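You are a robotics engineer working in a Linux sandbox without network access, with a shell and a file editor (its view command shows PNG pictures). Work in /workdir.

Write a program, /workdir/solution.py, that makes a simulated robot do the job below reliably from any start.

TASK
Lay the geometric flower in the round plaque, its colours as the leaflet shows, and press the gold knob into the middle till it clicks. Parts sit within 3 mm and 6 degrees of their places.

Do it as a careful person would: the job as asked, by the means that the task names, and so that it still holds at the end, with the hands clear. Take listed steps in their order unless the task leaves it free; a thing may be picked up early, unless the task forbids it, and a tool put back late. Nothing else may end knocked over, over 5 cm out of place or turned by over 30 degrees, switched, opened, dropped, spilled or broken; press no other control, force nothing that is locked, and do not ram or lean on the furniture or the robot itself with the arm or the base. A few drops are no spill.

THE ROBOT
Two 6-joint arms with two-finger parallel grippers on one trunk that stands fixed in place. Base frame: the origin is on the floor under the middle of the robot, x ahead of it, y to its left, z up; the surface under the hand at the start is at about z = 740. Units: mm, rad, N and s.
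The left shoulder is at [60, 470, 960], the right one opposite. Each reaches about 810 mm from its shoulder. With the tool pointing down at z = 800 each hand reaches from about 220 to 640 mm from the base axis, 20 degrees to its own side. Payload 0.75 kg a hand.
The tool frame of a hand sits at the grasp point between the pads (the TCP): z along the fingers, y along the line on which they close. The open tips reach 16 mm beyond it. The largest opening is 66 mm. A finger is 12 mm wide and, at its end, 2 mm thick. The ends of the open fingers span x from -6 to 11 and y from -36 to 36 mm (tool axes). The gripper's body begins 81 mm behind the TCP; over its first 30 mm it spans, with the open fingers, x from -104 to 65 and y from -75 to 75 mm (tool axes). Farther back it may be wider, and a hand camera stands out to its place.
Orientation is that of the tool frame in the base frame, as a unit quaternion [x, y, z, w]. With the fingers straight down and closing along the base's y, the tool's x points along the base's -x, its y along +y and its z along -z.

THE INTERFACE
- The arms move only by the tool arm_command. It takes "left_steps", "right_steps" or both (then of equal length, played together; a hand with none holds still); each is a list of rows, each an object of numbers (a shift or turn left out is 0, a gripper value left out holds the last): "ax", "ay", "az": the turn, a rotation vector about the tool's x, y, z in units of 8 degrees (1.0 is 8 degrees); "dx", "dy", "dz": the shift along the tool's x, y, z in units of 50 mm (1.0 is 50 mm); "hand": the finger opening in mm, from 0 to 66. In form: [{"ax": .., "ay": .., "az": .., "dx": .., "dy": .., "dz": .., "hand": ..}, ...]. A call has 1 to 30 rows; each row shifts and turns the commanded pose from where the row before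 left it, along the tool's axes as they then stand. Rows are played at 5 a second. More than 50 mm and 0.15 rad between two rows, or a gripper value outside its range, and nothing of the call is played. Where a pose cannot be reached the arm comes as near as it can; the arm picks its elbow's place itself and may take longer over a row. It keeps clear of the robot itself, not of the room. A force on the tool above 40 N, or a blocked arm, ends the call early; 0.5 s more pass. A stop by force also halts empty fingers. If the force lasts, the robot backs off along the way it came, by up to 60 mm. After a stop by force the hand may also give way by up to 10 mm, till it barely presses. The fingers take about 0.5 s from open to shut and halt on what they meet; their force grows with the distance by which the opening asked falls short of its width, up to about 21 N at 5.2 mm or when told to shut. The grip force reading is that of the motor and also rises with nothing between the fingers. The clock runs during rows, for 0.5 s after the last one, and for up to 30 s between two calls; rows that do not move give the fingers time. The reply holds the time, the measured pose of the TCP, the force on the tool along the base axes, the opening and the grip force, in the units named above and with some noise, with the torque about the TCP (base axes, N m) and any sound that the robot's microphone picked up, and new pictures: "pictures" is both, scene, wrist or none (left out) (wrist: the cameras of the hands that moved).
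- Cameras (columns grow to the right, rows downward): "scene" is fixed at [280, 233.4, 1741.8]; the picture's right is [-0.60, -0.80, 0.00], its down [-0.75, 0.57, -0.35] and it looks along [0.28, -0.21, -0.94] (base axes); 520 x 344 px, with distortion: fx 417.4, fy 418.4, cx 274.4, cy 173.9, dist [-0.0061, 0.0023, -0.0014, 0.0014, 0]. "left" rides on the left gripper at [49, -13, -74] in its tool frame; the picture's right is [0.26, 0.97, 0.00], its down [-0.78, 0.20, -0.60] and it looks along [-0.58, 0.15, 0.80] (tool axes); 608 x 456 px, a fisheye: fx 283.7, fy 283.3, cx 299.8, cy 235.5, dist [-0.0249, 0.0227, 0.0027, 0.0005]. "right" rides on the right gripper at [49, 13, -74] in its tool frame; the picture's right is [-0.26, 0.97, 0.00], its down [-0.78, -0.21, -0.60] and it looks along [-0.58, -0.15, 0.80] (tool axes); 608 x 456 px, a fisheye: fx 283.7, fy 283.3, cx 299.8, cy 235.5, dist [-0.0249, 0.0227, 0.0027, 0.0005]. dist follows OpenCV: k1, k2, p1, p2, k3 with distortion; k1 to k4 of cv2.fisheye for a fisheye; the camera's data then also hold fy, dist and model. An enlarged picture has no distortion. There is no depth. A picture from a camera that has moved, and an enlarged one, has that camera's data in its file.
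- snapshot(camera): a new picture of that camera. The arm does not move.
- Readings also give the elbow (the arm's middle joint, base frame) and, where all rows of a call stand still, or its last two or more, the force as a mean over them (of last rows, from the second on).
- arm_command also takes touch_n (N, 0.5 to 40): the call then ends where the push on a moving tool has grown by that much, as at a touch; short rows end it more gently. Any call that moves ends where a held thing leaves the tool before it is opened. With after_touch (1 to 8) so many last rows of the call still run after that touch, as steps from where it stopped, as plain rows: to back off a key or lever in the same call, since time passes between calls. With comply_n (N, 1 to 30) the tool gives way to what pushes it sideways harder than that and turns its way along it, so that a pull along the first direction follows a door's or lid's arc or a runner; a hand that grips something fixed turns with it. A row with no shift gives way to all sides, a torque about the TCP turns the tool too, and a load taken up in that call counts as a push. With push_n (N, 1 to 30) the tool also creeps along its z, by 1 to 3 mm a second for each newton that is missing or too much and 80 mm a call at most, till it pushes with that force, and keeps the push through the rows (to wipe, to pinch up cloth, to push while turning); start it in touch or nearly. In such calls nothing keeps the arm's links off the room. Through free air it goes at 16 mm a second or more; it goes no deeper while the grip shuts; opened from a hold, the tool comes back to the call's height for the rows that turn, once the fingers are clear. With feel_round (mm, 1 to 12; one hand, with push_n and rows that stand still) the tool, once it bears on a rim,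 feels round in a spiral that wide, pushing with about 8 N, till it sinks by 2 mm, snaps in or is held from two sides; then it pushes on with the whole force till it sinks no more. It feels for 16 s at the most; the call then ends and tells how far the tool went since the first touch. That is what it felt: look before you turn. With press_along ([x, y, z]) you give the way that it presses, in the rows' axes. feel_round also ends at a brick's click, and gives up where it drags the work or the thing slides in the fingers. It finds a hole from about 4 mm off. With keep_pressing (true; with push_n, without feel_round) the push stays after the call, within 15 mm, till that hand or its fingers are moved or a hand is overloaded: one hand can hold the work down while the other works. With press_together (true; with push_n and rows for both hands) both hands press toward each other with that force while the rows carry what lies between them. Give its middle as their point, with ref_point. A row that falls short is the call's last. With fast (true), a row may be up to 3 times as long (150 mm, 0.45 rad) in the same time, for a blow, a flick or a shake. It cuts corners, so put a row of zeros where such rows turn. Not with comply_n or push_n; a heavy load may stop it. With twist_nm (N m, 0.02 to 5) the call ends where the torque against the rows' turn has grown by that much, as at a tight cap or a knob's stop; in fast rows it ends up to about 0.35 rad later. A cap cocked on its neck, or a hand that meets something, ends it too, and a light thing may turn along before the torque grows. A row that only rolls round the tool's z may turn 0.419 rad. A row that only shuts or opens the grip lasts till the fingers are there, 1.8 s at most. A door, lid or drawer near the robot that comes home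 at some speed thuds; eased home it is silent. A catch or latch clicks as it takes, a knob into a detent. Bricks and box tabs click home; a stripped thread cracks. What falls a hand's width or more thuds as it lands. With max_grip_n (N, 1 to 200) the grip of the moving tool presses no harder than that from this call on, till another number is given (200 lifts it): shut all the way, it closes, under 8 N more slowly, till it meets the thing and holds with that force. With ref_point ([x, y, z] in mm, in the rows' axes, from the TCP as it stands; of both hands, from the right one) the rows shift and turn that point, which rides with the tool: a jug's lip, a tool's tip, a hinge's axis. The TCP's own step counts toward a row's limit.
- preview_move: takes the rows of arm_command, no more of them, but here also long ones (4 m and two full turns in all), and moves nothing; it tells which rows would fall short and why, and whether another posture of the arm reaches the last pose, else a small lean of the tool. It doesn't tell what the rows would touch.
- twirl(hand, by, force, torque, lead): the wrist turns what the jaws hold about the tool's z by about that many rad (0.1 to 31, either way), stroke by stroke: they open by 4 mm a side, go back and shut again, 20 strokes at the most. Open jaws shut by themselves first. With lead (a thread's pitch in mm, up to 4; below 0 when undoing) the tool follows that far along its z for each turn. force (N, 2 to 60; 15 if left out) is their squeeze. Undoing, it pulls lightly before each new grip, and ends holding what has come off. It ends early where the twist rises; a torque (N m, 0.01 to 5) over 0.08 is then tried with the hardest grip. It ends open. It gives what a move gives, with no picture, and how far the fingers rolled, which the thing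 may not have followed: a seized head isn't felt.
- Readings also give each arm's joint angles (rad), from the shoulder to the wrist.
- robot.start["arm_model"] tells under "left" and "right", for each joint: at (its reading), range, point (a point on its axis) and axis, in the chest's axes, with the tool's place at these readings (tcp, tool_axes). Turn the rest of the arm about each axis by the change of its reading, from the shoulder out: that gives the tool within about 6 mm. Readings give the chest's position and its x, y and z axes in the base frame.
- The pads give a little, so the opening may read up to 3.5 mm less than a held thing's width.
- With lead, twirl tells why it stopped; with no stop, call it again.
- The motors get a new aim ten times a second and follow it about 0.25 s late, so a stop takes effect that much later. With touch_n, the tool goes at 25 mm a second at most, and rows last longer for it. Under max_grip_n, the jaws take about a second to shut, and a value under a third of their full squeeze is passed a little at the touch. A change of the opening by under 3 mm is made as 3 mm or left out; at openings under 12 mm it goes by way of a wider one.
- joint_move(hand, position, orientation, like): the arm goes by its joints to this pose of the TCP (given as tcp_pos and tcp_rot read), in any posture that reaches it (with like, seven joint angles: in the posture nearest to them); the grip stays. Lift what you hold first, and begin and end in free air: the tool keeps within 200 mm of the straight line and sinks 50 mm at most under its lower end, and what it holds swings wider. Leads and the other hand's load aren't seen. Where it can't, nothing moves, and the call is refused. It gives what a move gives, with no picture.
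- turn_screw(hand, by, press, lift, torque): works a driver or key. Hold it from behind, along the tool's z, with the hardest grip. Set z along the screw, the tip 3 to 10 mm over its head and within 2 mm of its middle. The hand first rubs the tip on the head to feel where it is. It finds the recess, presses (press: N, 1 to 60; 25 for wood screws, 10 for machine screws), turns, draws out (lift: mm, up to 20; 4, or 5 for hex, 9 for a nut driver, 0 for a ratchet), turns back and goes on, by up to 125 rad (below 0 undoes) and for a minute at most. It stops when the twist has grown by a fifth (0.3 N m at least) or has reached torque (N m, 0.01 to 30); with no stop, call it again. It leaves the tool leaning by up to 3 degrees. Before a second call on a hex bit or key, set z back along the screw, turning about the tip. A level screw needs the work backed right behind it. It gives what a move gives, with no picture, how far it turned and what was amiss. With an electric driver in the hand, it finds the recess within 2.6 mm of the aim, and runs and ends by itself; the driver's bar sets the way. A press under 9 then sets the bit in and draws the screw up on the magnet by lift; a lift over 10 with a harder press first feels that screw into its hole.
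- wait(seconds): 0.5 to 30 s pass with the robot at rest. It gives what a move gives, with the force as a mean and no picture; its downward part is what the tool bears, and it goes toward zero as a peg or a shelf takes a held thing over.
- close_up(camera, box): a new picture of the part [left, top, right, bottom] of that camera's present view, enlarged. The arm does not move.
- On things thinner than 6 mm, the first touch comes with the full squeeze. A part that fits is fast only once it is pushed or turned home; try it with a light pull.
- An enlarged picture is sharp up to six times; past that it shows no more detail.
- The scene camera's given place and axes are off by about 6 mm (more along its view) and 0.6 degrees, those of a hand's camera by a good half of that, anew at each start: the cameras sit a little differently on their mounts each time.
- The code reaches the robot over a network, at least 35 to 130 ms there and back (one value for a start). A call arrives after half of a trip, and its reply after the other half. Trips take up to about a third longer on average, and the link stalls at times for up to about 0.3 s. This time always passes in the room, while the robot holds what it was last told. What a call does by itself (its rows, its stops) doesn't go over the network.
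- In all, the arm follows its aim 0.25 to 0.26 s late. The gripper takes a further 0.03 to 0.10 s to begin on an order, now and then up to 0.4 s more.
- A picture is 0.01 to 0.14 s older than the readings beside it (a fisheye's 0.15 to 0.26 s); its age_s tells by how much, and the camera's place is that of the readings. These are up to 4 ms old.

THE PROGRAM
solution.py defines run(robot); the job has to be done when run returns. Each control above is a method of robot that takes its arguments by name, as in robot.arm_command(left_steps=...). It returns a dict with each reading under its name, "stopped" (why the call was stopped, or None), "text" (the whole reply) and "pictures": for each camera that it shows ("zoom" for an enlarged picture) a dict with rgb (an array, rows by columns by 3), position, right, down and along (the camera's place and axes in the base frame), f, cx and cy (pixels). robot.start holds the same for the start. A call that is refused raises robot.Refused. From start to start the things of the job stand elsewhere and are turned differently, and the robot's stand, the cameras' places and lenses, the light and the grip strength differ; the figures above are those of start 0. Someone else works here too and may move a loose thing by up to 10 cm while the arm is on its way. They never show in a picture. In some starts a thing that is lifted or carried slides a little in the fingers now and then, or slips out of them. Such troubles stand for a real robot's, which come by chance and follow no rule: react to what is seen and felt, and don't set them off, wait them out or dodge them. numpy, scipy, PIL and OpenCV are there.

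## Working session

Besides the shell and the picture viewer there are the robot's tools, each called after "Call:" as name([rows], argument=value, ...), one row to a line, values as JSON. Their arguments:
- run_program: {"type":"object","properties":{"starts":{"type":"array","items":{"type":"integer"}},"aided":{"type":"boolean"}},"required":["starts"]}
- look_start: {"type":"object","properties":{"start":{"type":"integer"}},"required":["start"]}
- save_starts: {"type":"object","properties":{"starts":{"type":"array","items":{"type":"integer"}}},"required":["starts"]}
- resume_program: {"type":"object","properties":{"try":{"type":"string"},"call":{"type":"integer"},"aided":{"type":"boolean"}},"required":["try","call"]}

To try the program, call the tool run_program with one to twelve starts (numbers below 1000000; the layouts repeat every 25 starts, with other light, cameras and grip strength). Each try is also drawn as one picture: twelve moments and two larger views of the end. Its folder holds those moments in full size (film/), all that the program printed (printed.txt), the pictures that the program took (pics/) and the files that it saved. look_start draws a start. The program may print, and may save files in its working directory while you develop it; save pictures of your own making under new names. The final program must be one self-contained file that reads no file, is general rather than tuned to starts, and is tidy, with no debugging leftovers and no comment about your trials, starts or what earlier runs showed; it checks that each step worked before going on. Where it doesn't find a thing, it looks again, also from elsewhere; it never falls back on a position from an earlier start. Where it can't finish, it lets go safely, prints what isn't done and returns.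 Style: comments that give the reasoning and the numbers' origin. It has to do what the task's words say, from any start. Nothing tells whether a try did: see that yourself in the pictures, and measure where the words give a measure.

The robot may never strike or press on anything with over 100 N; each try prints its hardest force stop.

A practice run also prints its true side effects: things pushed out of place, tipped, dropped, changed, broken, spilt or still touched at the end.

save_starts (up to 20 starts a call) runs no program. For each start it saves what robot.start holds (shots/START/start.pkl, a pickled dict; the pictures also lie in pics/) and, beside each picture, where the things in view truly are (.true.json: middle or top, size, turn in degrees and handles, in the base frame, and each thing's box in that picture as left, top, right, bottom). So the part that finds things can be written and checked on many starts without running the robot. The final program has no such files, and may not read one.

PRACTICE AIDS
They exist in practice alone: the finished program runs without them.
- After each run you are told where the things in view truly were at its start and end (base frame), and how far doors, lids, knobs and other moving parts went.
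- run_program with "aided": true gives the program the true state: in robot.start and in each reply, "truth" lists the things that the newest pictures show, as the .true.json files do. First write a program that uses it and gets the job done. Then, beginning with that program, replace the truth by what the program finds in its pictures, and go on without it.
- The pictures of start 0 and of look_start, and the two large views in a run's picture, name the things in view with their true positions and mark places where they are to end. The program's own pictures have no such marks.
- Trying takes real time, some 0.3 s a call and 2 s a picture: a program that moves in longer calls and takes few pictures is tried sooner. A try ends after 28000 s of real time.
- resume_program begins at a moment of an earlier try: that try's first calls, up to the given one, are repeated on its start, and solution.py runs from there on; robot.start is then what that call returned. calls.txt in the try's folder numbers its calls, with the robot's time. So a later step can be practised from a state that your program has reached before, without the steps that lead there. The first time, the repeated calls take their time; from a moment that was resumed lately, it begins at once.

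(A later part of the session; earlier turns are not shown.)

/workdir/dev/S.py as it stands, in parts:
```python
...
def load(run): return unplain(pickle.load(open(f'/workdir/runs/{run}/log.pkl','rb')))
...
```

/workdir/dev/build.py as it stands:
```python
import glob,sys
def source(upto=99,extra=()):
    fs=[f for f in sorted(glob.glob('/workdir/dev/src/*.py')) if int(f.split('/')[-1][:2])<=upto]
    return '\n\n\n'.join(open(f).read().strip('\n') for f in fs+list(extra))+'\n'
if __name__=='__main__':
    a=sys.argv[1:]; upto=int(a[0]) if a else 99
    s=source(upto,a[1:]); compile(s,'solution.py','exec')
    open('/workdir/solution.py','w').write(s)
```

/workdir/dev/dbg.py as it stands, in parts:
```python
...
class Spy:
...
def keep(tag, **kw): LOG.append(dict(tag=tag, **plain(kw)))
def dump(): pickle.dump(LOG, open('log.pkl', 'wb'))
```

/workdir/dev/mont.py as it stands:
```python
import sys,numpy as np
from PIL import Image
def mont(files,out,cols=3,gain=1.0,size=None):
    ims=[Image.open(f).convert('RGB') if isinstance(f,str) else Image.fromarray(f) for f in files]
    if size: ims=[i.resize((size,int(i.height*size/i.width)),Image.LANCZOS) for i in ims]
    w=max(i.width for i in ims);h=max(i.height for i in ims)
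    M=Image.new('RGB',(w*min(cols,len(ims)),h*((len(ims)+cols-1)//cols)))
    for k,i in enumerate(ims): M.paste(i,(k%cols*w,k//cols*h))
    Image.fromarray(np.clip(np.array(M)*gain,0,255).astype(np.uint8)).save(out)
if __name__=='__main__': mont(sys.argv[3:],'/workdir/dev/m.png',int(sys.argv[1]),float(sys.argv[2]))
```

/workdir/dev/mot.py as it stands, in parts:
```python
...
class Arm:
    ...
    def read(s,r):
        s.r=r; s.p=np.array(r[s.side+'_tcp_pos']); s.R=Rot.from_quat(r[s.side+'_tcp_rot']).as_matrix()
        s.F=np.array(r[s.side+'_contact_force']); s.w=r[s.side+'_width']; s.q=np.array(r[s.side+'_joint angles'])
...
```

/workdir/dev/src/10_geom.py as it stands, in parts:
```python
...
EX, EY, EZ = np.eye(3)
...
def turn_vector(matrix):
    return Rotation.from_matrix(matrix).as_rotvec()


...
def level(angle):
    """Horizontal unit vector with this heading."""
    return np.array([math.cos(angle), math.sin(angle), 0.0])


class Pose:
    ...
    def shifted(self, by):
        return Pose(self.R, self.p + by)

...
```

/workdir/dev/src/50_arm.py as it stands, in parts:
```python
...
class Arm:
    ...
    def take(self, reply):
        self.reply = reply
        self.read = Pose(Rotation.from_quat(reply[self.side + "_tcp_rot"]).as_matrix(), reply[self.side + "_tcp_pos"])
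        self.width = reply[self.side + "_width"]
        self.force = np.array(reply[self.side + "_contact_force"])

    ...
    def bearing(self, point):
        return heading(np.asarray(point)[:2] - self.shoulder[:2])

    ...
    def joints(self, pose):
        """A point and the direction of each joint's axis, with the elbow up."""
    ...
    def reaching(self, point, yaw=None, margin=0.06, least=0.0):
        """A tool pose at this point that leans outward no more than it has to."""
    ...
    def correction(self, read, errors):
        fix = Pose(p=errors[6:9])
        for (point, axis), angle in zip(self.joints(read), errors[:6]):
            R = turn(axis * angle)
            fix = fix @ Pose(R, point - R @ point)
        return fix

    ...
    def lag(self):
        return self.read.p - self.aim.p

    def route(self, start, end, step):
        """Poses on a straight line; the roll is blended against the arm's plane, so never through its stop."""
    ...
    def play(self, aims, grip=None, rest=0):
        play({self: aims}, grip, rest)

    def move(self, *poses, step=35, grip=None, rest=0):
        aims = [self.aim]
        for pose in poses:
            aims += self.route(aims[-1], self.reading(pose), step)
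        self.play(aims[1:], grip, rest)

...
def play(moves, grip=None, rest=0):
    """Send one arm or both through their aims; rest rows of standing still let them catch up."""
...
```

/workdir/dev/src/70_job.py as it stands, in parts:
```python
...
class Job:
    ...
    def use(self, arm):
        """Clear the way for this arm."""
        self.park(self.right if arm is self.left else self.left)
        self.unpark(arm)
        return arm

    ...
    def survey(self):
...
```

```bash
cd /workdir/dev; cat > k4.py <<'E'
from S import *
class R0: pass
for run in ('007_start13','008_start4','006_start4'):
    L=pickle.load(open(f'/workdir/runs/{run}/log.pkl','rb'))
    n=int(run.split('start')[1]); r=R0(); r.start=pickle.load(open(f'/workdir/shots/{n}/start.pkl','rb'))
    arms={s:Arm(r,s) for s in ('left','right')}
    print(run,len(L), arms['left'].upper,arms['left'].fore,arms['left'].hand)
    X=[];Y=[]
    for e in L:
        if not isinstance(e,tuple) or e[2] is None: continue
        tag,side,cp,cR,rep=e
        a=arms[side]; a.take(rep)
        J=np.array([np.r_[np.cross(ax,a.read.p-pt),ax] for pt,ax in a.joints(a.read)]).T
        d=np.r_[a.read.p-cp,turn_vector(a.read.R@cR.T)]
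        dq=np.linalg.solve(J,d)
        tau=J.T@np.r_[a.force,np.array(rep[side+'_wrist_torque'])*1000]/1000
        X.append(dq);Y.append(tau)
    X=np.array(X);Y=np.array(Y)
    for i in range(6):
        ok=abs(X[:,i])<0.15
        p=np.polyfit(X[ok,i],Y[ok,i],1); print(i,'K',p,'res',np.std(Y[ok,i]-np.polyval(p,X[ok,i])).round(3),'dq mrad pct',np.percentile(X[:,i],[0,10,50,90,100])*1000)
print(rep['text'][:900]); print({k:v for k,v in rep.items() if k not in('pictures','text','truth')})
E
python3 k4.py
```

```text
007_start13 72 305.88094089040595 299.99568330227686 199.72566184644376
0 K [49.8   0.07] res 0.205 dq mrad pct [-2.6  -1.83 -0.73  1.5   3.75]
1 K [41.13 -0.1 ] res 0.533 dq mrad pct [-11.66  -8.21  -4.45  24.46  29.88]
2 K [75.43  0.32] res 0.466 dq mrad pct [-14.72 -10.56  -3.65   8.91  14.01]
3 K [7.79 0.03] res 0.078 dq mrad pct [-15.51  -1.03  -0.02   0.69   2.02]
4 K [-32.22   0.26] res 0.406 dq mrad pct [-5.38 -3.58  3.31  7.74 12.39]
5 K [0.41 0.  ] res 0.022 dq mrad pct [-0.47  1.76  3.2   5.57  7.08]
008_start4 41 305.82944593351374 300.03494796439963 199.72315839681687Traceback (most recent call last):
  File "/workdir/dev/k4.py", line 20, in <module>
    ok=abs(X[:,i])<0.15
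           ~^^^^^
IndexError: too many indices for array: array is 1-dimensional, but 2 were indexed
```

```bash
cd /workdir/dev; cat > x4.py <<'E'
def note(tag, arm):
    r = arm.reply
    keep(tag, aim=arm.aim, read=arm.read, F=arm.force, T=np.array(r[arm.side + '_wrist_torque']), q=np.array(r[arm.side + '_joint angles']), t=r['time_s'], side=arm.side)
def jmove(arm, pose, dq):
    return arm.correction(pose, np.r_[dq, 0, 0, 0]) @ pose
def run(robot):
    robot = Spy(robot); job = Job(robot)
    try:
        job.survey()
        for arm, xy in ((job.left, (330, 120)), (job.right, (340, -20))):
            job.use(arm)
            base = arm.reaching(np.r_[xy, 800], None, 0.1, 0.1)
            arm.move(base, grip=0, rest=3); note('base', arm)
            for i, A in enumerate((8, 40, 24, 12, 12, 12)):
                if arm is job.right and i in (3, 5): continue
                for s in list(range(1, 7)) + list(range(5, -7, -1)) + list(range(-5, 1)):
                    dq = np.zeros(6); dq[i] = A * s / 6000
                    arm.play([jmove(arm, base, dq)], rest=1); note(f'j{i}', arm)
            arm.move(base.shifted(EZ * 30)); arm.move(base, step=8); note('creep', arm)
            for w in (0.5, 0.5, 1, 2, 4): arm.take(robot.wait(seconds=w)); note('creep', arm)
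            for z in np.arange(0, -72, -3): arm.play([base.shifted(EZ * z)], rest=1); note('down', arm)
            low = arm.aim; out = level(arm.bearing(low.p)); side = np.cross(EZ, out)
            for v in (side, out):
                for s in (1, 2, 3, 4, 5, 6, 4, 2, 0, -2, -4, -6, -3, 0): arm.play([low.shifted(v * s * (6 if v is side else 3))], rest=1); note('side' if v is side else 'out', arm)
            for z in np.arange(-66, 0, 3): arm.play([base.shifted(EZ * z)], rest=1); note('up', arm)
    finally: dump()
E
python3 build.py 70 dbg.py x4.py
```

```text
(no output)
```

Call:
run_program(starts=[13], aided=true)

```text
start 13: the program crashed; ended at 184 s after 183 calls; force stops 1, the hardest at 45 N; side effects: none; picture: runs/014_start13/film.png
truly, at the start (base frame, mm): round plaque middle [516.0, -12.0, 751.0], turned -94.0 degrees; yellow petal middle [399.0, 354.0, 748.0], turned -169.0 degrees; teal petal middle [478.0, 255.0, 754.0], turned -5.0 degrees; yellow petal middle [572.0, 171.0, 754.0], turned 146.0 degrees; teal petal middle [478.0, 191.0, 754.0], turned 3.0 degrees; yellow petal middle [633.0, 290.0, 754.0], turned -95.0 degrees; teal petal middle [564.0, 255.0, 754.0], turned 4.0 degrees; blue petal middle [503.0, -201.0, 754.0], turned 7.0 degrees; green petal middle [503.0, -265.0, 754.0], turned 175.0 degrees; blue petal middle [479.0, -330.0, 754.0], turned 84.0 degrees; green petal middle [664.0, -346.0, 754.0], turned 123.0 degrees; blue petal middle [580.0, -300.0, 754.0], turned 94.0 degrees; green petal middle [623.0, -219.0, 754.0], turned 71.0 degrees; gold knob middle [651.0, 169.0, 756.0], turned 65.0 degrees; wide petal board middle [548.0, -265.0, 743.0], turned -90.0 degrees; slim petal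 board middle [548.0, 255.0, 743.0], turned -90.0 degrees
truly, at the end (base frame, mm): round plaque middle [516.0, -12.0, 751.0], turned -94.0 degrees; yellow petal middle [399.0, 354.0, 748.0], turned -169.0 degrees; teal petal middle [478.0, 255.0, 754.0], turned -5.0 degrees; yellow petal middle [572.0, 171.0, 754.0], turned 146.0 degrees; teal petal middle [478.0, 191.0, 754.0], turned 3.0 degrees; yellow petal middle [633.0, 290.0, 754.0], turned -95.0 degrees; teal petal middle [564.0, 255.0, 754.0], turned 4.0 degrees; blue petal middle [503.0, -201.0, 754.0], turned 7.0 degrees; green petal middle [503.0, -265.0, 754.0], turned 175.0 degrees; blue petal middle [479.0, -330.0, 754.0], turned 84.0 degrees; green petal middle [664.0, -346.0, 754.0], turned 123.0 degrees; blue petal middle [580.0, -300.0, 754.0], turned 94.0 degrees; green petal middle [623.0, -219.0, 754.0], turned 71.0 degrees; gold knob middle [651.0, 169.0, 756.0], turned 65.0 degrees; slim petal board middle [548.0, 255.0, 743.0], turned -90.0 degrees; wide petal board middle [548.0, -265.0, 743.0], turned -90.0 degrees
   STOPPED 183 arm_command stopped in row 2 (left hand): the force on the tool passed its limit at 45 N (the readings are from after the stop); the commanded pose is now the measured one
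   TEXT 183 ['stops so far: 1, the hardest at 45 N']
Traceback (most recent call last):
  File "solution.py", line 1080, in run
    for z in np.arange(0, -72, -3): arm.play([base.shifted(EZ * z)], rest=1); note('down', arm)
                                    ~~~~~~~~^^^^^^^^^^^^^^^^^^^^^^^^^^^^^^^^
  File "solution.py", line 624, in play
    play({self: aims}, grip, rest)
    ~~~~^^^^^^^^^^^^^^^^^^^^^^^^^^
  File "solution.py", line 679, in play
    raise Trouble(reply["stopped"] or "a hand fell short of its way")
<run_path>.Trouble: stopped in row 2 (left hand): the force on the tool passed its limit at 45 N (the readings are from after the stop); the commanded pose is now the measured one
```

```bash
cd /workdir/dev; cat > k5.py <<'E'
from S import *
class R0: pass
L=load('014_start13'); r=R0(); r.start=pickle.load(open(f'/workdir/shots/13/start.pkl','rb'))
a=Arm(r,'left')
def jac(P): return np.array([np.r_[np.cross(ax,P.p-pt),ax] for pt,ax in a.joints(P)]).T
base=L[0]['aim']; J=jac(base); print(J.round(2)); print(L[0]['q'])
def dq(P,B=base): return np.linalg.solve(jac(B),np.r_[P.p-B.p,turn_vector(P.R@B.R.T)])*1000
last=None
for e in L:
    tau=jac(e['read']).T@np.r_[e['F'],e['T']*1000]/1000
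    t=e['tag']
    if t[0]=='j':
        i=int(t[1])
        if t!=last: print('\n',t,end=' ')
        print(f"{dq(e['aim'])[i]:.0f}:{dq(e['read'])[i]:.1f}({tau[i]:.2f})",end=' ')
    else:
        print('\n',t,e['t'],'aimz',round(e['aim'].p[2],1),'read',(e['read'].p-base.p).round(1),'lag',dq(e['read'],e['aim']).round(1),'tau',tau.round(2),'F',e['F'],end='')
    last=t
E
python3 k5.py
```

```text
[[ 350.2   -97.72 -241.34  108.59 -121.37    0.  ]
 [ 270.1   126.69  312.92   83.75  157.36    0.  ]
 [  -0.   -442.26 -246.67    0.    -19.94   -0.  ]
 [   0.      0.79    0.79    0.46    0.79    0.06]
 [   0.      0.61    0.61   -0.6     0.61   -0.08]
 [   1.     -0.     -0.     -0.65    0.     -1.  ]]
[ 0.92  0.49  0.    1.79 -0.    0.77  0.  ]

 base 11.1 aimz 800.0 read [-0.8  0.7  3.1] lag [-1.  -8.1  1.2  1.7  9.3 -1.3] tau [-0.05 -0.02  1.28 -0.07  0.91 -0.02] F [-2.6  3.1  1.8]
 j0 1:-0.9(0.40) 3:-0.9(0.15) 4:0.1(0.01) 5:1.0(-0.25) 7:1.8(-0.22) 8:7.0(0.09) 7:7.0(0.12) 5:7.0(0.08) 4:7.1(-0.25) 3:7.1(-0.02) 1:7.1(-0.00) 0:4.7(-0.15) -1:2.1(-0.07) -3:1.9(-0.06) -4:-0.6(0.12) -5:-0.2(0.45) -7:-3.5(-0.11) -8:-6.8(0.18) -7:-6.8(0.33) -5:-6.8(0.05) -4:-6.4(-0.53) -3:-6.4(-0.34) -1:-3.3(-0.08) 0:-2.8(-0.13) 
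 j1 7:-2.9(-0.90) 13:6.5(-0.05) 20:6.7(-0.75) 26:13.8(-0.70) 33:22.1(-0.25) 39:30.2(-0.08) 33:30.3(-0.42) 26:29.9(0.14) 20:30.2(0.75) 13:29.8(0.67) 7:25.0(0.54) -0:16.6(0.34) -7:11.2(0.53) -13:1.4(0.37) -20:-3.3(0.20) -27:-6.9(0.86) -34:-14.9(0.41) -41:-20.8(0.38) -34:-21.7(0.18) -27:-22.0(0.13) -20:-22.0(-0.17) -13:-21.2(-0.36) -7:-19.7(-0.63) -0:-11.8(-0.50) 
 j2 4:3.5(-0.39) 8:3.1(-0.43) 12:10.2(-1.10) 16:14.7(-0.62) 20:19.1(-0.86) 24:23.7(-0.24) 20:25.0(0.25) 16:23.0(0.83) 12:14.1(0.95) 8:14.4(1.14) 4:7.1(1.13) 0:4.1(0.72) -4:5.5(0.65) -8:-1.7(1.24) -12:-9.3(1.29) -16:-13.6(0.07) -20:-14.3(0.92) -24:-16.2(1.49) -20:-15.4(0.52) -16:-15.4(-0.25) -12:-15.3(-0.45) -8:-9.1(-0.28) -4:-3.2(-0.99) 0:-1.9(-0.93) 
 j3 2:4.1(-0.03) 4:1.2(0.10) 6:1.2(-0.05) 8:2.7(0.00) 10:3.7(0.01) 12:3.7(-0.13) 10:3.7(-0.06) 8:3.7(-0.01) 6:3.7(-0.02) 4:3.8(0.12) 2:3.8(0.02) -0:0.1(0.05) -2:0.1(0.20) -4:0.1(0.06) -6:0.2(0.03) -8:0.2(-0.02) -10:-5.9(-0.02) -12:-12.1(-0.10) -10:-12.1(-0.04) -8:-12.5(-0.07) -6:-12.5(0.02) -4:-12.5(-0.03) -2:-12.5(-0.01) -0:-10.3(-0.09) 
 j4 2:-1.9(0.02) 4:-2.2(-0.09) 6:7.5(-0.04) 8:7.1(-0.04) 10:7.1(-0.10) 12:7.1(-0.13) 10:7.4(-0.23) 8:7.2(-0.20) 6:7.0(0.34) 4:7.4(0.11) 2:7.5(0.23) -0:7.7(0.50) -2:-2.9(0.12) -4:-3.0(0.09) -6:-2.9(0.50) -8:-2.4(0.28) -10:-2.1(0.41) -12:-5.7(0.48) -10:-5.4(0.48) -8:-7.3(0.00) -6:-7.4(0.00) -4:-7.6(-0.03) -2:-7.6(-0.37) -0:0.2(0.09) 
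 j5 2:-0.1(-0.04) 4:-0.2(0.01) 6:-0.2(-0.02) 8:-0.2(-0.02) 10:18.3(0.04) 12:18.4(-0.01) 10:18.4(-0.02) 8:16.3(0.01) 6:7.7(-0.05) 4:8.1(-0.03) 2:8.1(-0.03) 0:8.3(-0.00) -2:8.2(-0.01) -4:-2.7(-0.02) -6:-3.0(-0.03) -8:-3.0(-0.01) -10:-3.3(0.04) -12:-3.5(0.07) -10:-3.3(0.07) -8:-2.7(-0.00) -6:-2.7(-0.05) -4:-2.7(-0.03) -2:-2.7(-0.05) 0:0.4(-0.02) 
 creep 152.4 aimz 800.0 read [ 1.7 -1.7  5.9] lag [ 0.2 -9.7 -7.4  1.6 10.6 -1.8] tau [ 0.57 -0.77 -0.33  0.12  0.12 -0.02] F [0.9 0.9 2.1]
 creep 153.5 aimz 800.0 read [ 1.7 -1.6  5.6] lag [ 0.3 -9.2 -6.9  1.6  9.6 -1.6] tau [ 0.19 -0.81 -0.72  0.01 -0.14 -0.04] F [ 0.9 -0.6  1.7]
 creep 154.5 aimz 800.0 read [ 1.6 -1.8  5.1] lag [-0.1 -7.9 -7.2  1.6  8.6 -2.1] tau [-0.19 -0.59 -0.41 -0.14  0.02 -0.07] F [-0.2 -0.7  1.5]
 creep 156.1 aimz 800.0 read [ 1.5 -1.6  4.8] lag [-0.  -7.8 -6.   1.6  7.3 -2. ] tau [-0.2  -0.44 -0.05 -0.03  0.17  0.04] F [-0.6  0.2  1.4]
 creep 158.7 aimz 800.0 read [ 1.4 -1.1  4.7] lag [ 0.9 -7.9 -5.5  0.2  8.7 -0.1] tau [ 0.29 -0.66 -0.24  0.07  0.11 -0.02] F [0.3 0.6 1.8]
 creep 163.3 aimz 800.0 read [ 1.3 -0.6  3.9] lag [ 1.5 -7.3 -3.2 -0.   5.8  2.4] tau [ 0.24 -0.12  0.06  0.03  0.1  -0.01] F [0.2 0.6 0.5]
 down 164.3 aimz 800.0 read [ 1.2 -0.5  3.8] lag [ 1.9 -6.6 -4.1 -1.3  7.9  3.7] tau [-0.31 -0.16  0.35 -0.13  0.32 -0.02] F [-1.4  0.6  1. ]
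 down 165.2 aimz 797.0 read [ 1.  -0.8  0.8] lag [ 0.2 -6.1 -5.3  1.5  9.4  0.1] tau [ 0.23 -0.53 -0.18  0.03  0.11 -0.02] F [0.2 0.5 1.5]
 down 166.2 aimz 794.0 read [ 1.1 -0.9 -1.7] lag [ 1.1 -7.3 -5.2 -1.3  9.6  2.9] tau [-0.05 -0.53 -0.01  0.01  0.25  0.01] F [-0.5  0.5  1.8]
 down 167.2 aimz 791.0 read [ 1.5 -1.2 -4.6] lag [ 1.  -7.2 -5.7  0.1  8.2  1.9] tau [ 0.34 -0.8  -0.45  0.08  0.04 -0.01] F [0.7 0.3 2. ]
 down 168.1 aimz 788.0 read [ 1.7 -1.7 -6.9] lag [ 0.2 -8.4 -6.5  1.5  8.4  0.1] tau [-0.18 -0.41 -0.01 -0.05  0.2   0.02] F [-0.6  0.2  1.4]
 down 169.1 aimz 785.0 read [ 2.  -1.7 -9.9] lag [ 1.2 -9.2 -4.7 -0.   4.7  2.2] tau [ 0.02 -0.54 -0.58 -0.03 -0.11 -0.02] F [ 0.7 -0.9  1.1]
 down 170.0 aimz 782.0 read [  1.4  -1.5 -13.3] lag [ 0.4 -7.7 -6.1  0.2  9.2  1.2] tau [ 0.2  -0.47 -0.18  0.04  0.09 -0.04] F [0.2 0.3 1.3]
 down 171.0 aimz 779.0 read [  1.8  -1.4 -16.6] lag [ 1.3 -6.8 -6.7  0.   8.8  2.2] tau [ 0.05 -0.66 -0.14 -0.02  0.16 -0.02] F [-0.3  0.5  1.9]
 down 172.0 aimz 776.0 read [  1.9  -1.8 -18.5] lag [ 0.9 -8.5 -8.5  0.1 12.3  1.8] tau [-0.13 -0.51 -0.21 -0.01  0.09  0.03] F [-0.2 -0.1  1.4]
 down 172.9 aimz 773.0 read [  1.9  -1.9 -21.7] lag [ 0.3 -8.7 -7.   1.6  9.2  0.1] tau [-0.2  -0.75 -0.44 -0.14  0.01 -0.07] F [-0.3 -0.6  1.8]
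 down 173.9 aimz 770.0 read [  1.9  -1.8 -25.3] lag [ 0.9 -6.9 -8.   0.1 10.2  1.8] tau [ 0.2  -0.42 -0.07  0.03  0.14 -0.03] F [0.1 0.5 1.3]
 down 174.9 aimz 767.0 read [  1.7  -1.8 -28.3] lag [ 0.5 -7.3 -7.3  0.1  9.9  1.3] tau [ 0.09 -0.13  0.1   0.01  0.17 -0.02] F [-0.1  0.4  0.7]
 down 175.8 aimz 764.0 read [  1.7  -1.8 -31.4] lag [ 0.5 -7.1 -7.2  0.1  9.6  1.3] tau [ 0.04 -0.62 -0.25 -0.03  0.1  -0.01] F [0.  0.1 1.7]
 down 176.8 aimz 761.0 read [  1.9  -2.1 -34.5] lag [ 0.  -6.9 -7.   1.7  7.5 -0.3] tau [ 0.4  -0.44 -0.08  0.06  0.16 -0.03] F [0.5 0.7 1.4]
 down 177.8 aimz 758.0 read [  1.6  -1.8 -37.5] lag [ 0.3 -7.2 -6.6  0.2  9.1  1.1] tau [-0.58 -0.61 -0.24 -0.18  0.11 -0.02] F [-1.1 -0.8  1.7]
 down 178.7 aimz 755.0 read [  1.5  -1.7 -40.8] lag [ 0.3 -6.9 -5.8  0.2  8.   1.1] tau [ 0.09 -0.5  -0.3  -0.    0.01 -0.01] F [ 0.3 -0.1  1.2]
 down 179.7 aimz 752.0 read [  1.3  -1.  -42.7] lag [ 0.9 -9.4 -6.6  0.1 15.7  1.7] tau [ 0.41 -1.72  0.39  0.05  0.81 -0.03] F [-1.6  3.5  6. ]
 down 180.6 aimz 749.0 read [  1.4  -1.1 -42.8] lag [  1.4 -17.3  -4.2  -1.5  18.6   3.5] tau [ 0.18 -4.83  0.02  0.04  1.53  0.01] F [-4.1  6.  15.1]
 down 181.6 aimz 746.0 read [  1.5  -1.1 -42.8] lag [  1.6 -24.6  -3.7  -1.5  25.4   3.7] tau [-0.02 -6.59  0.24 -0.02  2.17 -0.02] F [-6.6  8.4 20.8]
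 down 182.6 aimz 743.0 read [  1.6  -1.1 -42.9] lag [  1.8 -31.8  -3.1  -1.6  32.    3.9] tau [ 0.31 -8.58  0.8   0.09  3.13  0.01] F [-8.9 12.7 27.8]
 down 183.5 aimz 740.0 read [  1.7  -1.1 -43. ] lag [  1.9 -39.1  -2.2  -1.6  38.4   4.2] tau [  0.72 -10.84   0.43   0.15   3.52  -0.02] F [-9.7 15.1 34.1]
```

```bash
cd /workdir/dev; cat >> k5.py <<'E'
print()
for t in ('j5','j4','j0'):
    print('@',t)
    for e in L:
        if e['tag']==t: print('@',dq(e['aim'])[int(t[1])].round(0),np.round((e['q']-L[0]['q'])*1000).astype(int)[[0,1,3,4,5,6]],(e['read'].p-e['aim'].p).round(1),round(e['t'],1))
E
python3 k5.py | grep '^@'
```

```text
@ j5
@ 2.0 [-2  5  0  0 -9 -3] [0.3 0.5 1. ] 128.1
@ 4.0 [-2  5  0  0 -7 -3] [0.3 0.4 1. ] 129.0
@ 6.0 [-2  5  0  0 -7 -3] [0.3 0.4 1. ] 130.0
@ 8.0 [-2  5  0  0 -7 -3] [0.3 0.4 1. ] 130.9
@ 10.0 [ -2   5  -2   7  -7 -17] [-0.6 -0.3  1.2] 131.9
@ 12.0 [ -2   5  -2   7  -7 -17] [-0.5 -0.4  1.2] 132.9
@ 10.0 [ -2   5  -2   7  -7 -17] [-0.5 -0.4  1.2] 133.8
@ 8.0 [ -2   7  -2   7  -7 -17] [-0.4 -0.4  1.2] 134.8
@ 6.0 [-2  7 -2  5 -7 -9] [-0.1 -0.2  1.2] 135.8
@ 4.0 [-2  7 -2  5 -7 -9] [ 0.1 -0.2  1.1] 136.8
@ 2.0 [-2  7 -2  5 -7 -9] [ 0.1 -0.2  1.1] 137.7
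@ 0.0 [-2  7 -2  5 -7 -9] [ 0.2 -0.2  1.1] 138.7
@ -2.0 [-2  7 -2  5 -7 -9] [ 0.2 -0.3  1.1] 139.7
@ -4.0 [-2  7 -2  0 -7  2] [0.6 0.1 1.1] 140.6
@ -6.0 [-2  7 -2  0 -7  2] [0.5 0.1 1.1] 141.6
@ -8.0 [-2  7 -2  0 -7  2] [0.5 0.1 1.1] 142.6
@ -10.0 [-2  7 -2  5 -7  2] [-0.  -0.2  1. ] 143.5
@ -12.0 [-2  7 -2  5 -7  2] [-0.1 -0.2  1. ] 144.5
@ -10.0 [-2  7 -2  5 -7  2] [-0.1 -0.1  0.9] 145.5
@ -8.0 [-2  7 -2  4 -7  2] [0.1 0.  0.9] 146.4
@ -6.0 [-2  7 -2  4 -7  2] [ 0.1 -0.   0.9] 147.4
@ -4.0 [-2  7 -2  4 -7  2] [ 0.2 -0.1  1. ] 148.4
@ -2.0 [-2  7 -2  4 -5  2] [ 0.2 -0.1  1. ] 149.3
@ 0.0 [-2  7 -2  4 -5  0] [ 0.3 -0.1  1. ] 150.3
@ j4
@ 2.0 [ -2   5   0  12 -10 -10] [-0.6 -1.1  1.3] 104.8
@ 4.0 [ -2   5   2  12 -10 -10] [-0.4 -1.3  1.4] 105.7
@ 6.0 [-2  5  2  0 -2 -3] [0.2 0.7 1.4] 106.7
@ 8.0 [-2  5  2  0 -2 -3] [0.4 0.3 1.4] 107.7
@ 10.0 [-2  5  2  0 -2 -3] [0.6 0.  1.4] 108.7
@ 12.0 [-2  5  2  0 -2 -3] [ 0.9 -0.3  1.4] 109.7
@ 10.0 [-2  5  2  0 -5 -3] [ 0.7 -0.2  1.3] 110.7
@ 8.0 [-2  5  2  0 -5 -3] [0.5 0.2 1.3] 111.6
@ 6.0 [-2  5  2  0 -5 -2] [0.2 0.6 1.1] 112.6
@ 4.0 [-2  5  2  0 -5 -2] [-0.   0.8  1.2] 113.6
@ 2.0 [-2  5  2  0 -5 -2] [-0.2  1.1  1.1] 114.5
@ -0.0 [-2  5  2  0 -5 -2] [-0.4  1.3  1.1] 115.5
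@ -2.0 [ -2   5   2   5 -10  -5] [-0.3  0.5  1.2] 116.5
@ -4.0 [ -2   5   2   5 -10  -5] [-0.5  0.8  1. ] 117.4
@ -6.0 [ -2   5   2   5 -10  -5] [-0.7  1.   1. ] 118.4
@ -8.0 [ -2   5   0   5 -10  -5] [-0.9  1.3  1. ] 119.4
@ -10.0 [ -2   5   0   0 -12  -3] [-0.5  1.6  0.8] 120.3
@ -12.0 [ -2   5   0   0 -12  -3] [-0.7  1.8  0.7] 121.3
@ -10.0 [ -2   5   0   0 -12  -3] [-0.3  1.4  0.8] 122.2
@ -8.0 [ -2   5   0   0 -14  -3] [0.1 0.8 0.8] 123.2
@ -6.0 [ -2   5   0   0 -14  -3] [0.3 0.4 0.9] 124.2
@ -4.0 [ -2   5   0   0 -14  -3] [0.5 0.2 0.9] 125.1
@ -2.0 [ -2   5   0   0 -16  -3] [ 0.9 -0.2  0.9] 126.1
@ -0.0 [-2  5  0  0 -9 -3] [0.3 0.5 0.9] 127.1
@ j0
@ 1.0 [0 0 0 0 0 0] [-1.1  0.1  3.1] 12.0
@ 3.0 [ 0  1 -2  0  0  0] [-1.4 -0.3  2.7] 13.0
@ 4.0 [-2  1 -2  0  0  0] [-1.3 -0.5  2.8] 13.9
@ 5.0 [-2  1 -2  0 -2  0] [-1.4 -0.7  2.8] 14.9
@ 7.0 [-4  1 -2  0 -2 -2] [-1.6 -0.8  2.7] 15.9
@ 8.0 [-7  3 -2  7 -2 -3] [-0.9 -0.5  2.9] 16.8
@ 7.0 [-7  3 -4  7 -2 -3] [-0.3 -0.2  2.9] 17.8
@ 5.0 [-9  3 -4  7 -2 -3] [0.1 0.2 2.6] 18.8
@ 4.0 [-9  3 -4  7 -2 -3] [0.7 0.4 2.6] 19.7
@ 3.0 [-7  3 -4  5 -2 -3] [1.2 0.8 2.6] 20.7
@ 1.0 [-7  3 -4  5 -2 -3] [1.7 1.  2.6] 21.6
@ 0.0 [-6  3 -5  5 -2 -3] [1.3 0.8 2.4] 22.6
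@ -1.0 [-4  3 -5  5 -2 -3] [1.1 0.3 2.6] 23.6
@ -3.0 [-2  5 -5  5 -2 -3] [1.4 0.6 2.5] 24.6
@ -4.0 [ 0  5 -5  4 -2 -2] [1.1 0.3 2.5] 25.5
@ -5.0 [ 0  5 -5  4 -2 -2] [1.8 0.6 2.5] 26.5
@ -7.0 [ 1  5 -5  4 -2 -2] [1.6 0.3 2.5] 27.4
@ -8.0 [ 5  5 -5  2 -2 -2] [ 1.  -0.3  2.4] 28.4
@ -7.0 [ 5  5 -5  2 -2 -2] [ 0.5 -0.6  2.4] 29.4
@ -5.0 [ 5  5 -5  2 -2 -2] [ 0.2 -1.1  2.3] 30.4
@ -4.0 [ 5  5 -5  2 -2 -3] [-0.2 -1.3  2.3] 31.3
@ -3.0 [ 5  5 -5  2 -2 -3] [-0.7 -1.7  2.3] 32.3
@ -1.0 [ 1  5 -7  2 -2 -5] [-0.2 -1.   2.4] 33.2
@ 0.0 [ 1  5 -7  0 -2  0] [-0.3 -1.2  2.4] 34.2
```

```bash
cd /workdir/dev; cat > x4.py <<'E'
def note(tag, arm, **kw):
    r = arm.reply
    keep(tag, aim=arm.aim, read=arm.read, F=arm.force, T=np.array(r[arm.side + '_wrist_torque']), q=np.array(r[arm.side + '_joint angles']), t=r['time_s'], side=arm.side, **kw)
def jmove(arm, pose, dq):
    return arm.correction(pose, np.r_[dq, 0, 0, 0]) @ pose
def run(robot):
    robot = Spy(robot); job = Job(robot); rng = np.random.default_rng(0)
    try:
        job.survey()
        for arm, xy in ((job.left, (330, 120)), (job.right, (350, 20))):
            job.use(arm)
            base = arm.reaching(np.r_[xy, 830], None, 0.16, 0.1)
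            arm.move(base, grip=0, rest=3); note('base', arm)
            for k in range(60):
                dq = rng.uniform(-1, 1, 6) * np.array([15, 35, 25, 25, 25, 25]) / 1000
                arm.play([jmove(arm, base, dq)], rest=2); note('one', arm)
            for k in range(30):
                dq = rng.uniform(-1, 1, 6) * np.array([15, 35, 25, 25, 25, 25]) / 1000
                arm.play(arm.route(arm.aim, jmove(arm, base, dq), 2.5), rest=2); note('slow', arm)
            for k in range(20):
                arm.play([base.shifted(rng.normal(0, 6, 3))], rest=1); arm.play([base], rest=2); note('back', arm)
            for k in range(10):
                arm.play([], rest=2); note('still', arm)
    finally: dump()
E
python3 build.py 70 dbg.py x4.py
```

```text
(no output)
```

Call:
run_program(starts=[13], aided=true)

```text
start 13: the program ran to its end; ended at 411 s after 293 calls; force stops 0; side effects: none; picture: runs/015_start13/film.png
truly, at the start (base frame, mm): round plaque middle [516.0, -12.0, 751.0], turned -94.0 degrees; yellow petal middle [399.0, 354.0, 748.0], turned -169.0 degrees; teal petal middle [478.0, 255.0, 754.0], turned -5.0 degrees; yellow petal middle [572.0, 171.0, 754.0], turned 146.0 degrees; teal petal middle [478.0, 191.0, 754.0], turned 3.0 degrees; yellow petal middle [633.0, 290.0, 754.0], turned -95.0 degrees; teal petal middle [564.0, 255.0, 754.0], turned 4.0 degrees; blue petal middle [503.0, -201.0, 754.0], turned 7.0 degrees; green petal middle [503.0, -265.0, 754.0], turned 175.0 degrees; blue petal middle [479.0, -330.0, 754.0], turned 84.0 degrees; green petal middle [664.0, -346.0, 754.0], turned 123.0 degrees; blue petal middle [580.0, -300.0, 754.0], turned 94.0 degrees; green petal middle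 [623.0, -219.0, 754.0], turned 71.0 degrees; gold knob middle [651.0, 169.0, 756.0], turned 65.0 degrees; wide petal board middle [548.0, -265.0, 743.0], turned -90.0 degrees; slim petal board middle [548.0, 255.0, 743.0], turned -90.0 degrees
truly, at the end (base frame, mm): round plaque middle [432.0, 12.0, 751.0], turned -93.0 degrees; yellow petal middle [399.0, 354.0, 748.0], turned -169.0 degrees; teal petal middle [478.0, 255.0, 754.0], turned -5.0 degrees; yellow petal middle [572.0, 171.0, 754.0], turned 146.0 degrees; teal petal middle [478.0, 191.0, 754.0], turned 3.0 degrees; yellow petal middle [633.0, 290.0, 754.0], turned -95.0 degrees; teal petal middle [564.0, 255.0, 754.0], turned 4.0 degrees; blue petal middle [503.0, -201.0, 754.0], turned 7.0 degrees; green petal middle [503.0, -265.0, 754.0], turned 175.0 degrees; blue petal middle [479.0, -330.0, 754.0], turned 84.0 degrees; green petal middle [664.0, -346.0, 754.0], turned 123.0 degrees; blue petal middle [580.0, -300.0, 754.0], turned 94.0 degrees; green petal middle [623.0, -219.0, 754.0], turned 71.0 degrees; gold knob middle [651.0, 169.0, 756.0], turned 65.0 degrees; slim petal board middle [548.0, 255.0, 743.0], turned -90.0 degrees; wide petal board middle [548.0, -265.0, 743.0], turned -90.0 degrees
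```

```bash
cd /workdir/dev; cat > k5.py <<'E'
from S import *
class R0: pass
LL=load('015_start13'); r=R0(); r.start=pickle.load(open(f'/workdir/shots/13/start.pkl','rb'))
im=np.full((1200,1500,3),255,np.uint8)
for si,side in enumerate(('left','right')):
    a=Arm(r,side); L=[e for e in LL if e['side']==side]
    def jac(P): return np.array([np.r_[np.cross(ax,P.p-pt),ax] for pt,ax in a.joints(P)]).T
    base=L[0]['aim']
    def dq(P,B=base): return np.linalg.solve(jac(B),np.r_[P.p-B.p,turn_vector(P.R@B.R.T)])*1000
    A=np.array([dq(e['aim']) for e in L]); lag=np.array([dq(e['read'],e['aim']) for e in L]); Q=A+lag
    T=np.array([jac(e['read']).T@np.r_[e['F'],e['T']*1000]/1000 for e in L])
    tags=np.array([e['tag'] for e in L])
    print(side,L[0]['q'],jac(base)[:3].round(0))
    for i in range(6):
        ox,oy=250*(i%3)*2+250,300*(si*2+i//3)+150
        cv2.line(im,(ox-240,oy),(ox+240,oy),(200,200,200)); cv2.line(im,(ox,oy-140),(ox,oy+140),(200,200,200)); cv2.putText(im,f'{side} {i}',(ox-230,oy-120),0,.6,(0,0,0))
        for g in (-20,-10,10,20): cv2.line(im,(ox-240,oy-g*5),(ox+240,oy-g*5),(235,235,235))
        for k in range(1,len(L)):
            x=A[k,i]-Q[k-1,i]
            cv2.circle(im,(int(ox+x*3.5),int(oy-lag[k,i]*5)),2,{'one':(255,0,0),'slow':(0,0,255),'back':(0,160,0),'still':(0,0,0)}[tags[k]],-1)
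        m=tags=='one'; print(i,'K',np.polyfit(lag[m,i]/1000,T[m,i],1))
    m=tags=='back'; P=np.array([e['read'].p-e['aim'].p for e in L]); print('back sd',P[m].std(0)); print(P[tags=='still'].T)
Image.fromarray(im).save('m.png')
E
python3 k5.py
```

```text
left [ 0.91  0.43  0.    1.78  0.    0.84 -0.  ] [[ 350.  -79. -230.  117. -121.    0.]
 [ 270.  103.  298.   90.  157.    0.]
 [  -0. -442. -261.    0.  -20.   -0.]]
0 K [10.08 -0.01]
1 K [36.75  0.  ]
2 K [91.8   0.19]
3 K [6.68 0.  ]
4 K [18.06 -0.1 ]
5 K [ 0.2 -0. ]
back sd [0.92 1.34 2.16]
[[ 1.4  1.3  1.3  1.3  1.3  1.3  1.2  1.2  1.1  1.1]
 [ 0.2  0.2  0.3  0.2  0.2  0.2  0.2  0.2  0.5  0.5]
 [-6.4 -6.2 -6.1 -5.7 -5.6 -5.5 -5.3 -5.2 -5.1 -5. ]]
right [ 1.04  0.84  0.    1.02 -0.01  1.18  0.01] [[-490.  -66. -146. -159. -101.   -0.]
 [ 290. -112. -247.   94. -171.    0.]
 [   0. -569. -307.   -0.  -20.   -0.]]
0 K [ 4.22 -0.02]
1 K [16.68 -0.03]
2 K [68.53  0.41]
3 K [6.56 0.03]
4 K [21.28 -0.32]
5 K [ 0.58 -0.  ]
back sd [1.38 1.54 5.73]
[[-0.3 -0.3 -0.3 -0.3 -0.2 -0.2 -0.2 -0.2 -0.2 -0.1]
 [ 0.1  0.  -0.1 -0.2 -0.2 -0.3 -0.4 -0.4 -0.5 -0.5]
 [-3.6 -3.6 -3.7 -3.7 -3.7 -3.8 -3.9 -3.9 -3.9 -3.9]]
```

View /workdir/dev/m.png

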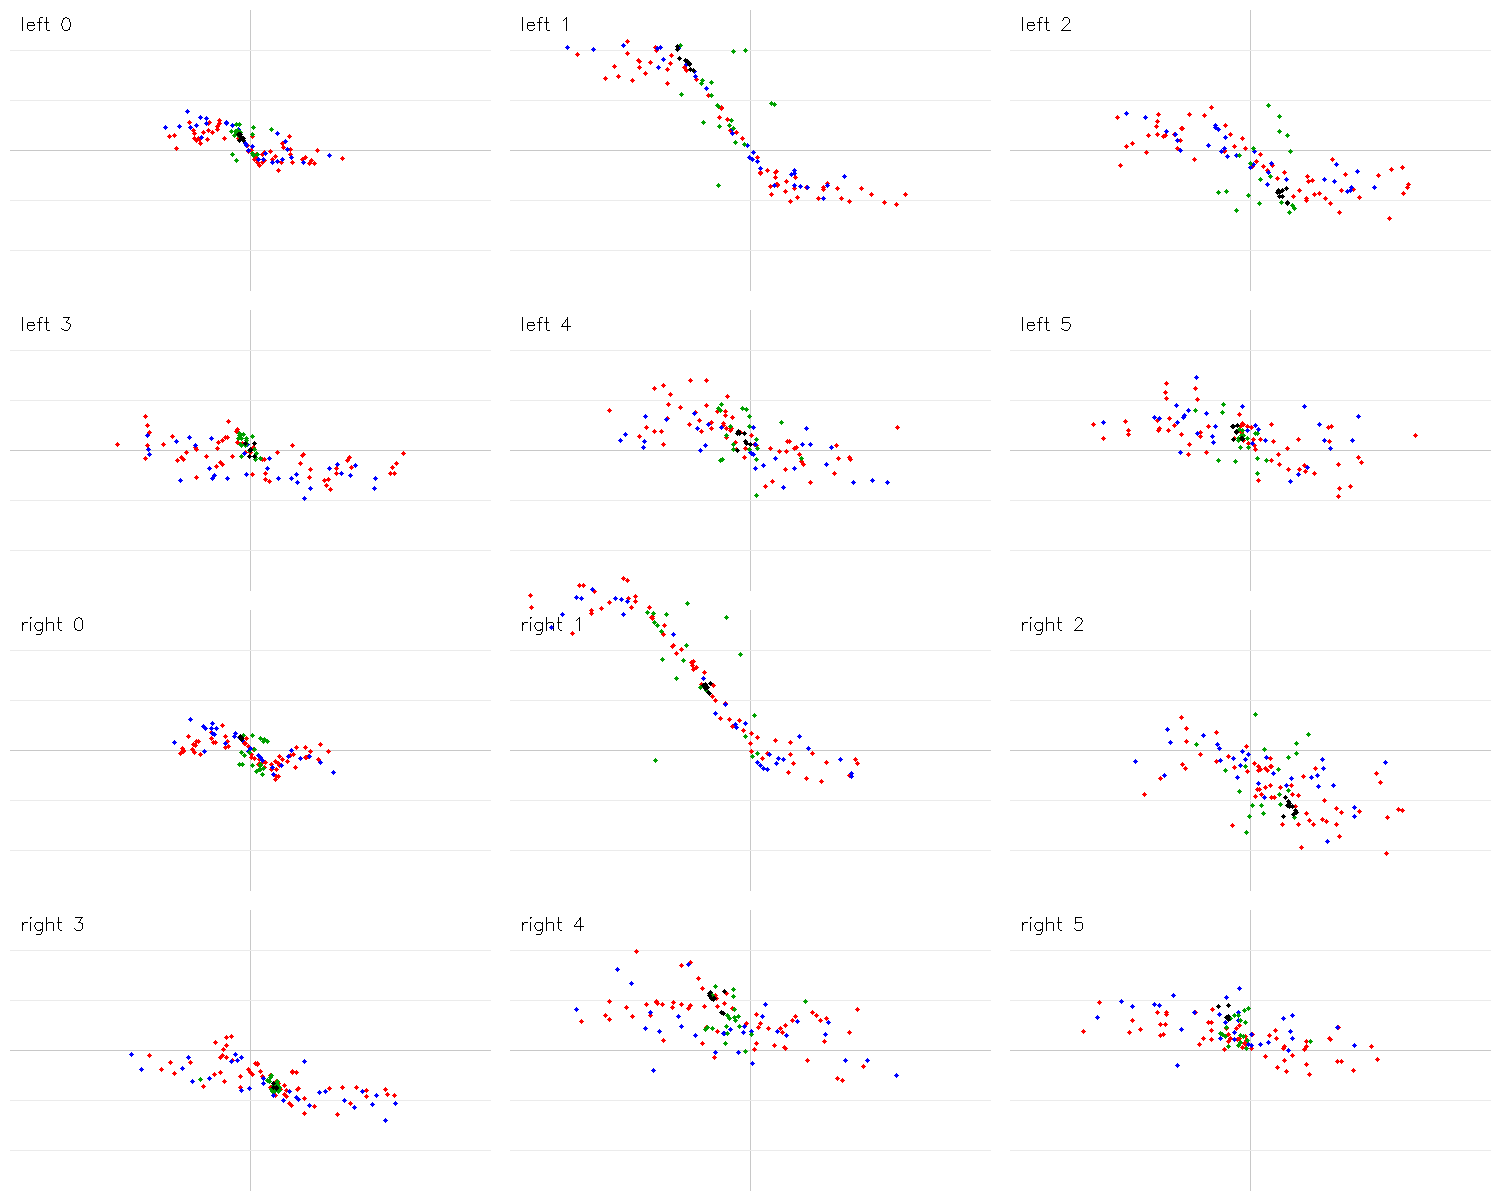

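```bash
cd /workdir/dev; cat > k6.py <<'E'
from S import *
class R0: pass
LL=load('015_start13'); r=R0(); r.start=pickle.load(open(f'/workdir/shots/13/start.pkl','rb'))
for si,side in enumerate(('left','right')):
    a=Arm(r,side); L=[e for e in LL if e['side']==side][:91]
    def jac(P): return np.array([np.r_[np.cross(ax,P.p-pt),ax] for pt,ax in a.joints(P)]).T
    base=L[0]['aim']; J=jac(base)
    def dq(P,B=base): return np.linalg.solve(jac(B),np.r_[P.p-B.p,turn_vector(P.R@B.R.T)])*1000
    A=np.array([dq(e['aim']) for e in L]); lag=np.array([dq(e['read'],e['aim']) for e in L]); Q=A+lag
    out=level(a.bearing(base.p)); B=np.array([out,np.cross(EZ,out),EZ])
    def res(x):
        mid,half=x[:6],x[6:12]
        pred=np.clip(Q[:-1]-A[1:],mid-half,mid+half)
        e=(lag[1:]-pred)@J.T/1000
        return np.c_[e[:,:3]@B.T,e[:,3:]@B.T*100]
    f=least_squares(lambda x:res(x).ravel(),np.r_[lag.mean(0),lag.std(0)],loss='soft_l1')
    R=res(f.x); print(side,'mid',f.x[:6],'half',f.x[6:]); print(' one sd',R[:60].std(0),'mean',R[:60].mean(0),'\n slow',R[60:].std(0),'mean',R[60:].mean(0))
    print(np.corrcoef(R.T))
    print(np.percentile(np.linalg.norm(R[:,3:],axis=1)*10,[10,50,90,100]),np.percentile(np.linalg.norm(R[:,:3],axis=1),[10,50,90,100]))
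E
python3 k6.py
```

```text
left mid [ 1.49  5.42 -2.92 -2.14  2.91  2.83] half [ 2.61 12.6   5.88  1.49  2.78  2.59]
 one sd [0.67 0.54 0.53 0.18 0.28 0.24] mean [-0.11 -0.06  0.2   0.05 -0.03 -0.03] 
 slow [0.78 0.59 0.61 0.2  0.31 0.27] mean [ 0.18  0.07 -0.27 -0.08 -0.11  0.01]
[[ 1.    0.    0.35 -0.14 -0.62  0.11]
 [ 0.    1.   -0.16  0.14  0.15  0.22]
 [ 0.35 -0.16  1.    0.06 -0.38 -0.02]
 [-0.14  0.14  0.06  1.    0.02  0.08]
 [-0.62  0.15 -0.38  0.02  1.    0.1 ]
 [ 0.11  0.22 -0.02  0.08  0.1   1.  ]]
[1.88 3.81 6.39 8.78] [0.5  0.94 1.54 2.43]
right mid [-0.26 14.87 -7.29 -5.73  6.14  2.68] half [ 2.09 15.83  4.08  2.86  1.5   2.45]
 one sd [0.83 0.71 1.27 0.21 0.38 0.21] mean [ 0.12 -0.09  0.25 -0.01 -0.06  0.03] 
 slow [0.72 0.81 1.23 0.21 0.38 0.28] mean [-0.27  0.23 -0.32 -0.08 -0.   -0.11]
[[ 1.   -0.14  0.62  0.13 -0.81  0.22]
 [-0.14  1.   -0.22 -0.07 -0.02  0.32]
 [ 0.62 -0.22  1.    0.2  -0.53  0.25]
 [ 0.13 -0.07  0.2   1.   -0.14 -0.03]
 [-0.81 -0.02 -0.53 -0.14  1.   -0.23]
 [ 0.22  0.32  0.25 -0.03 -0.23  1.  ]]
[ 1.92  4.08  7.99 10.74] [0.66 1.3  2.47 5.2 ]
```

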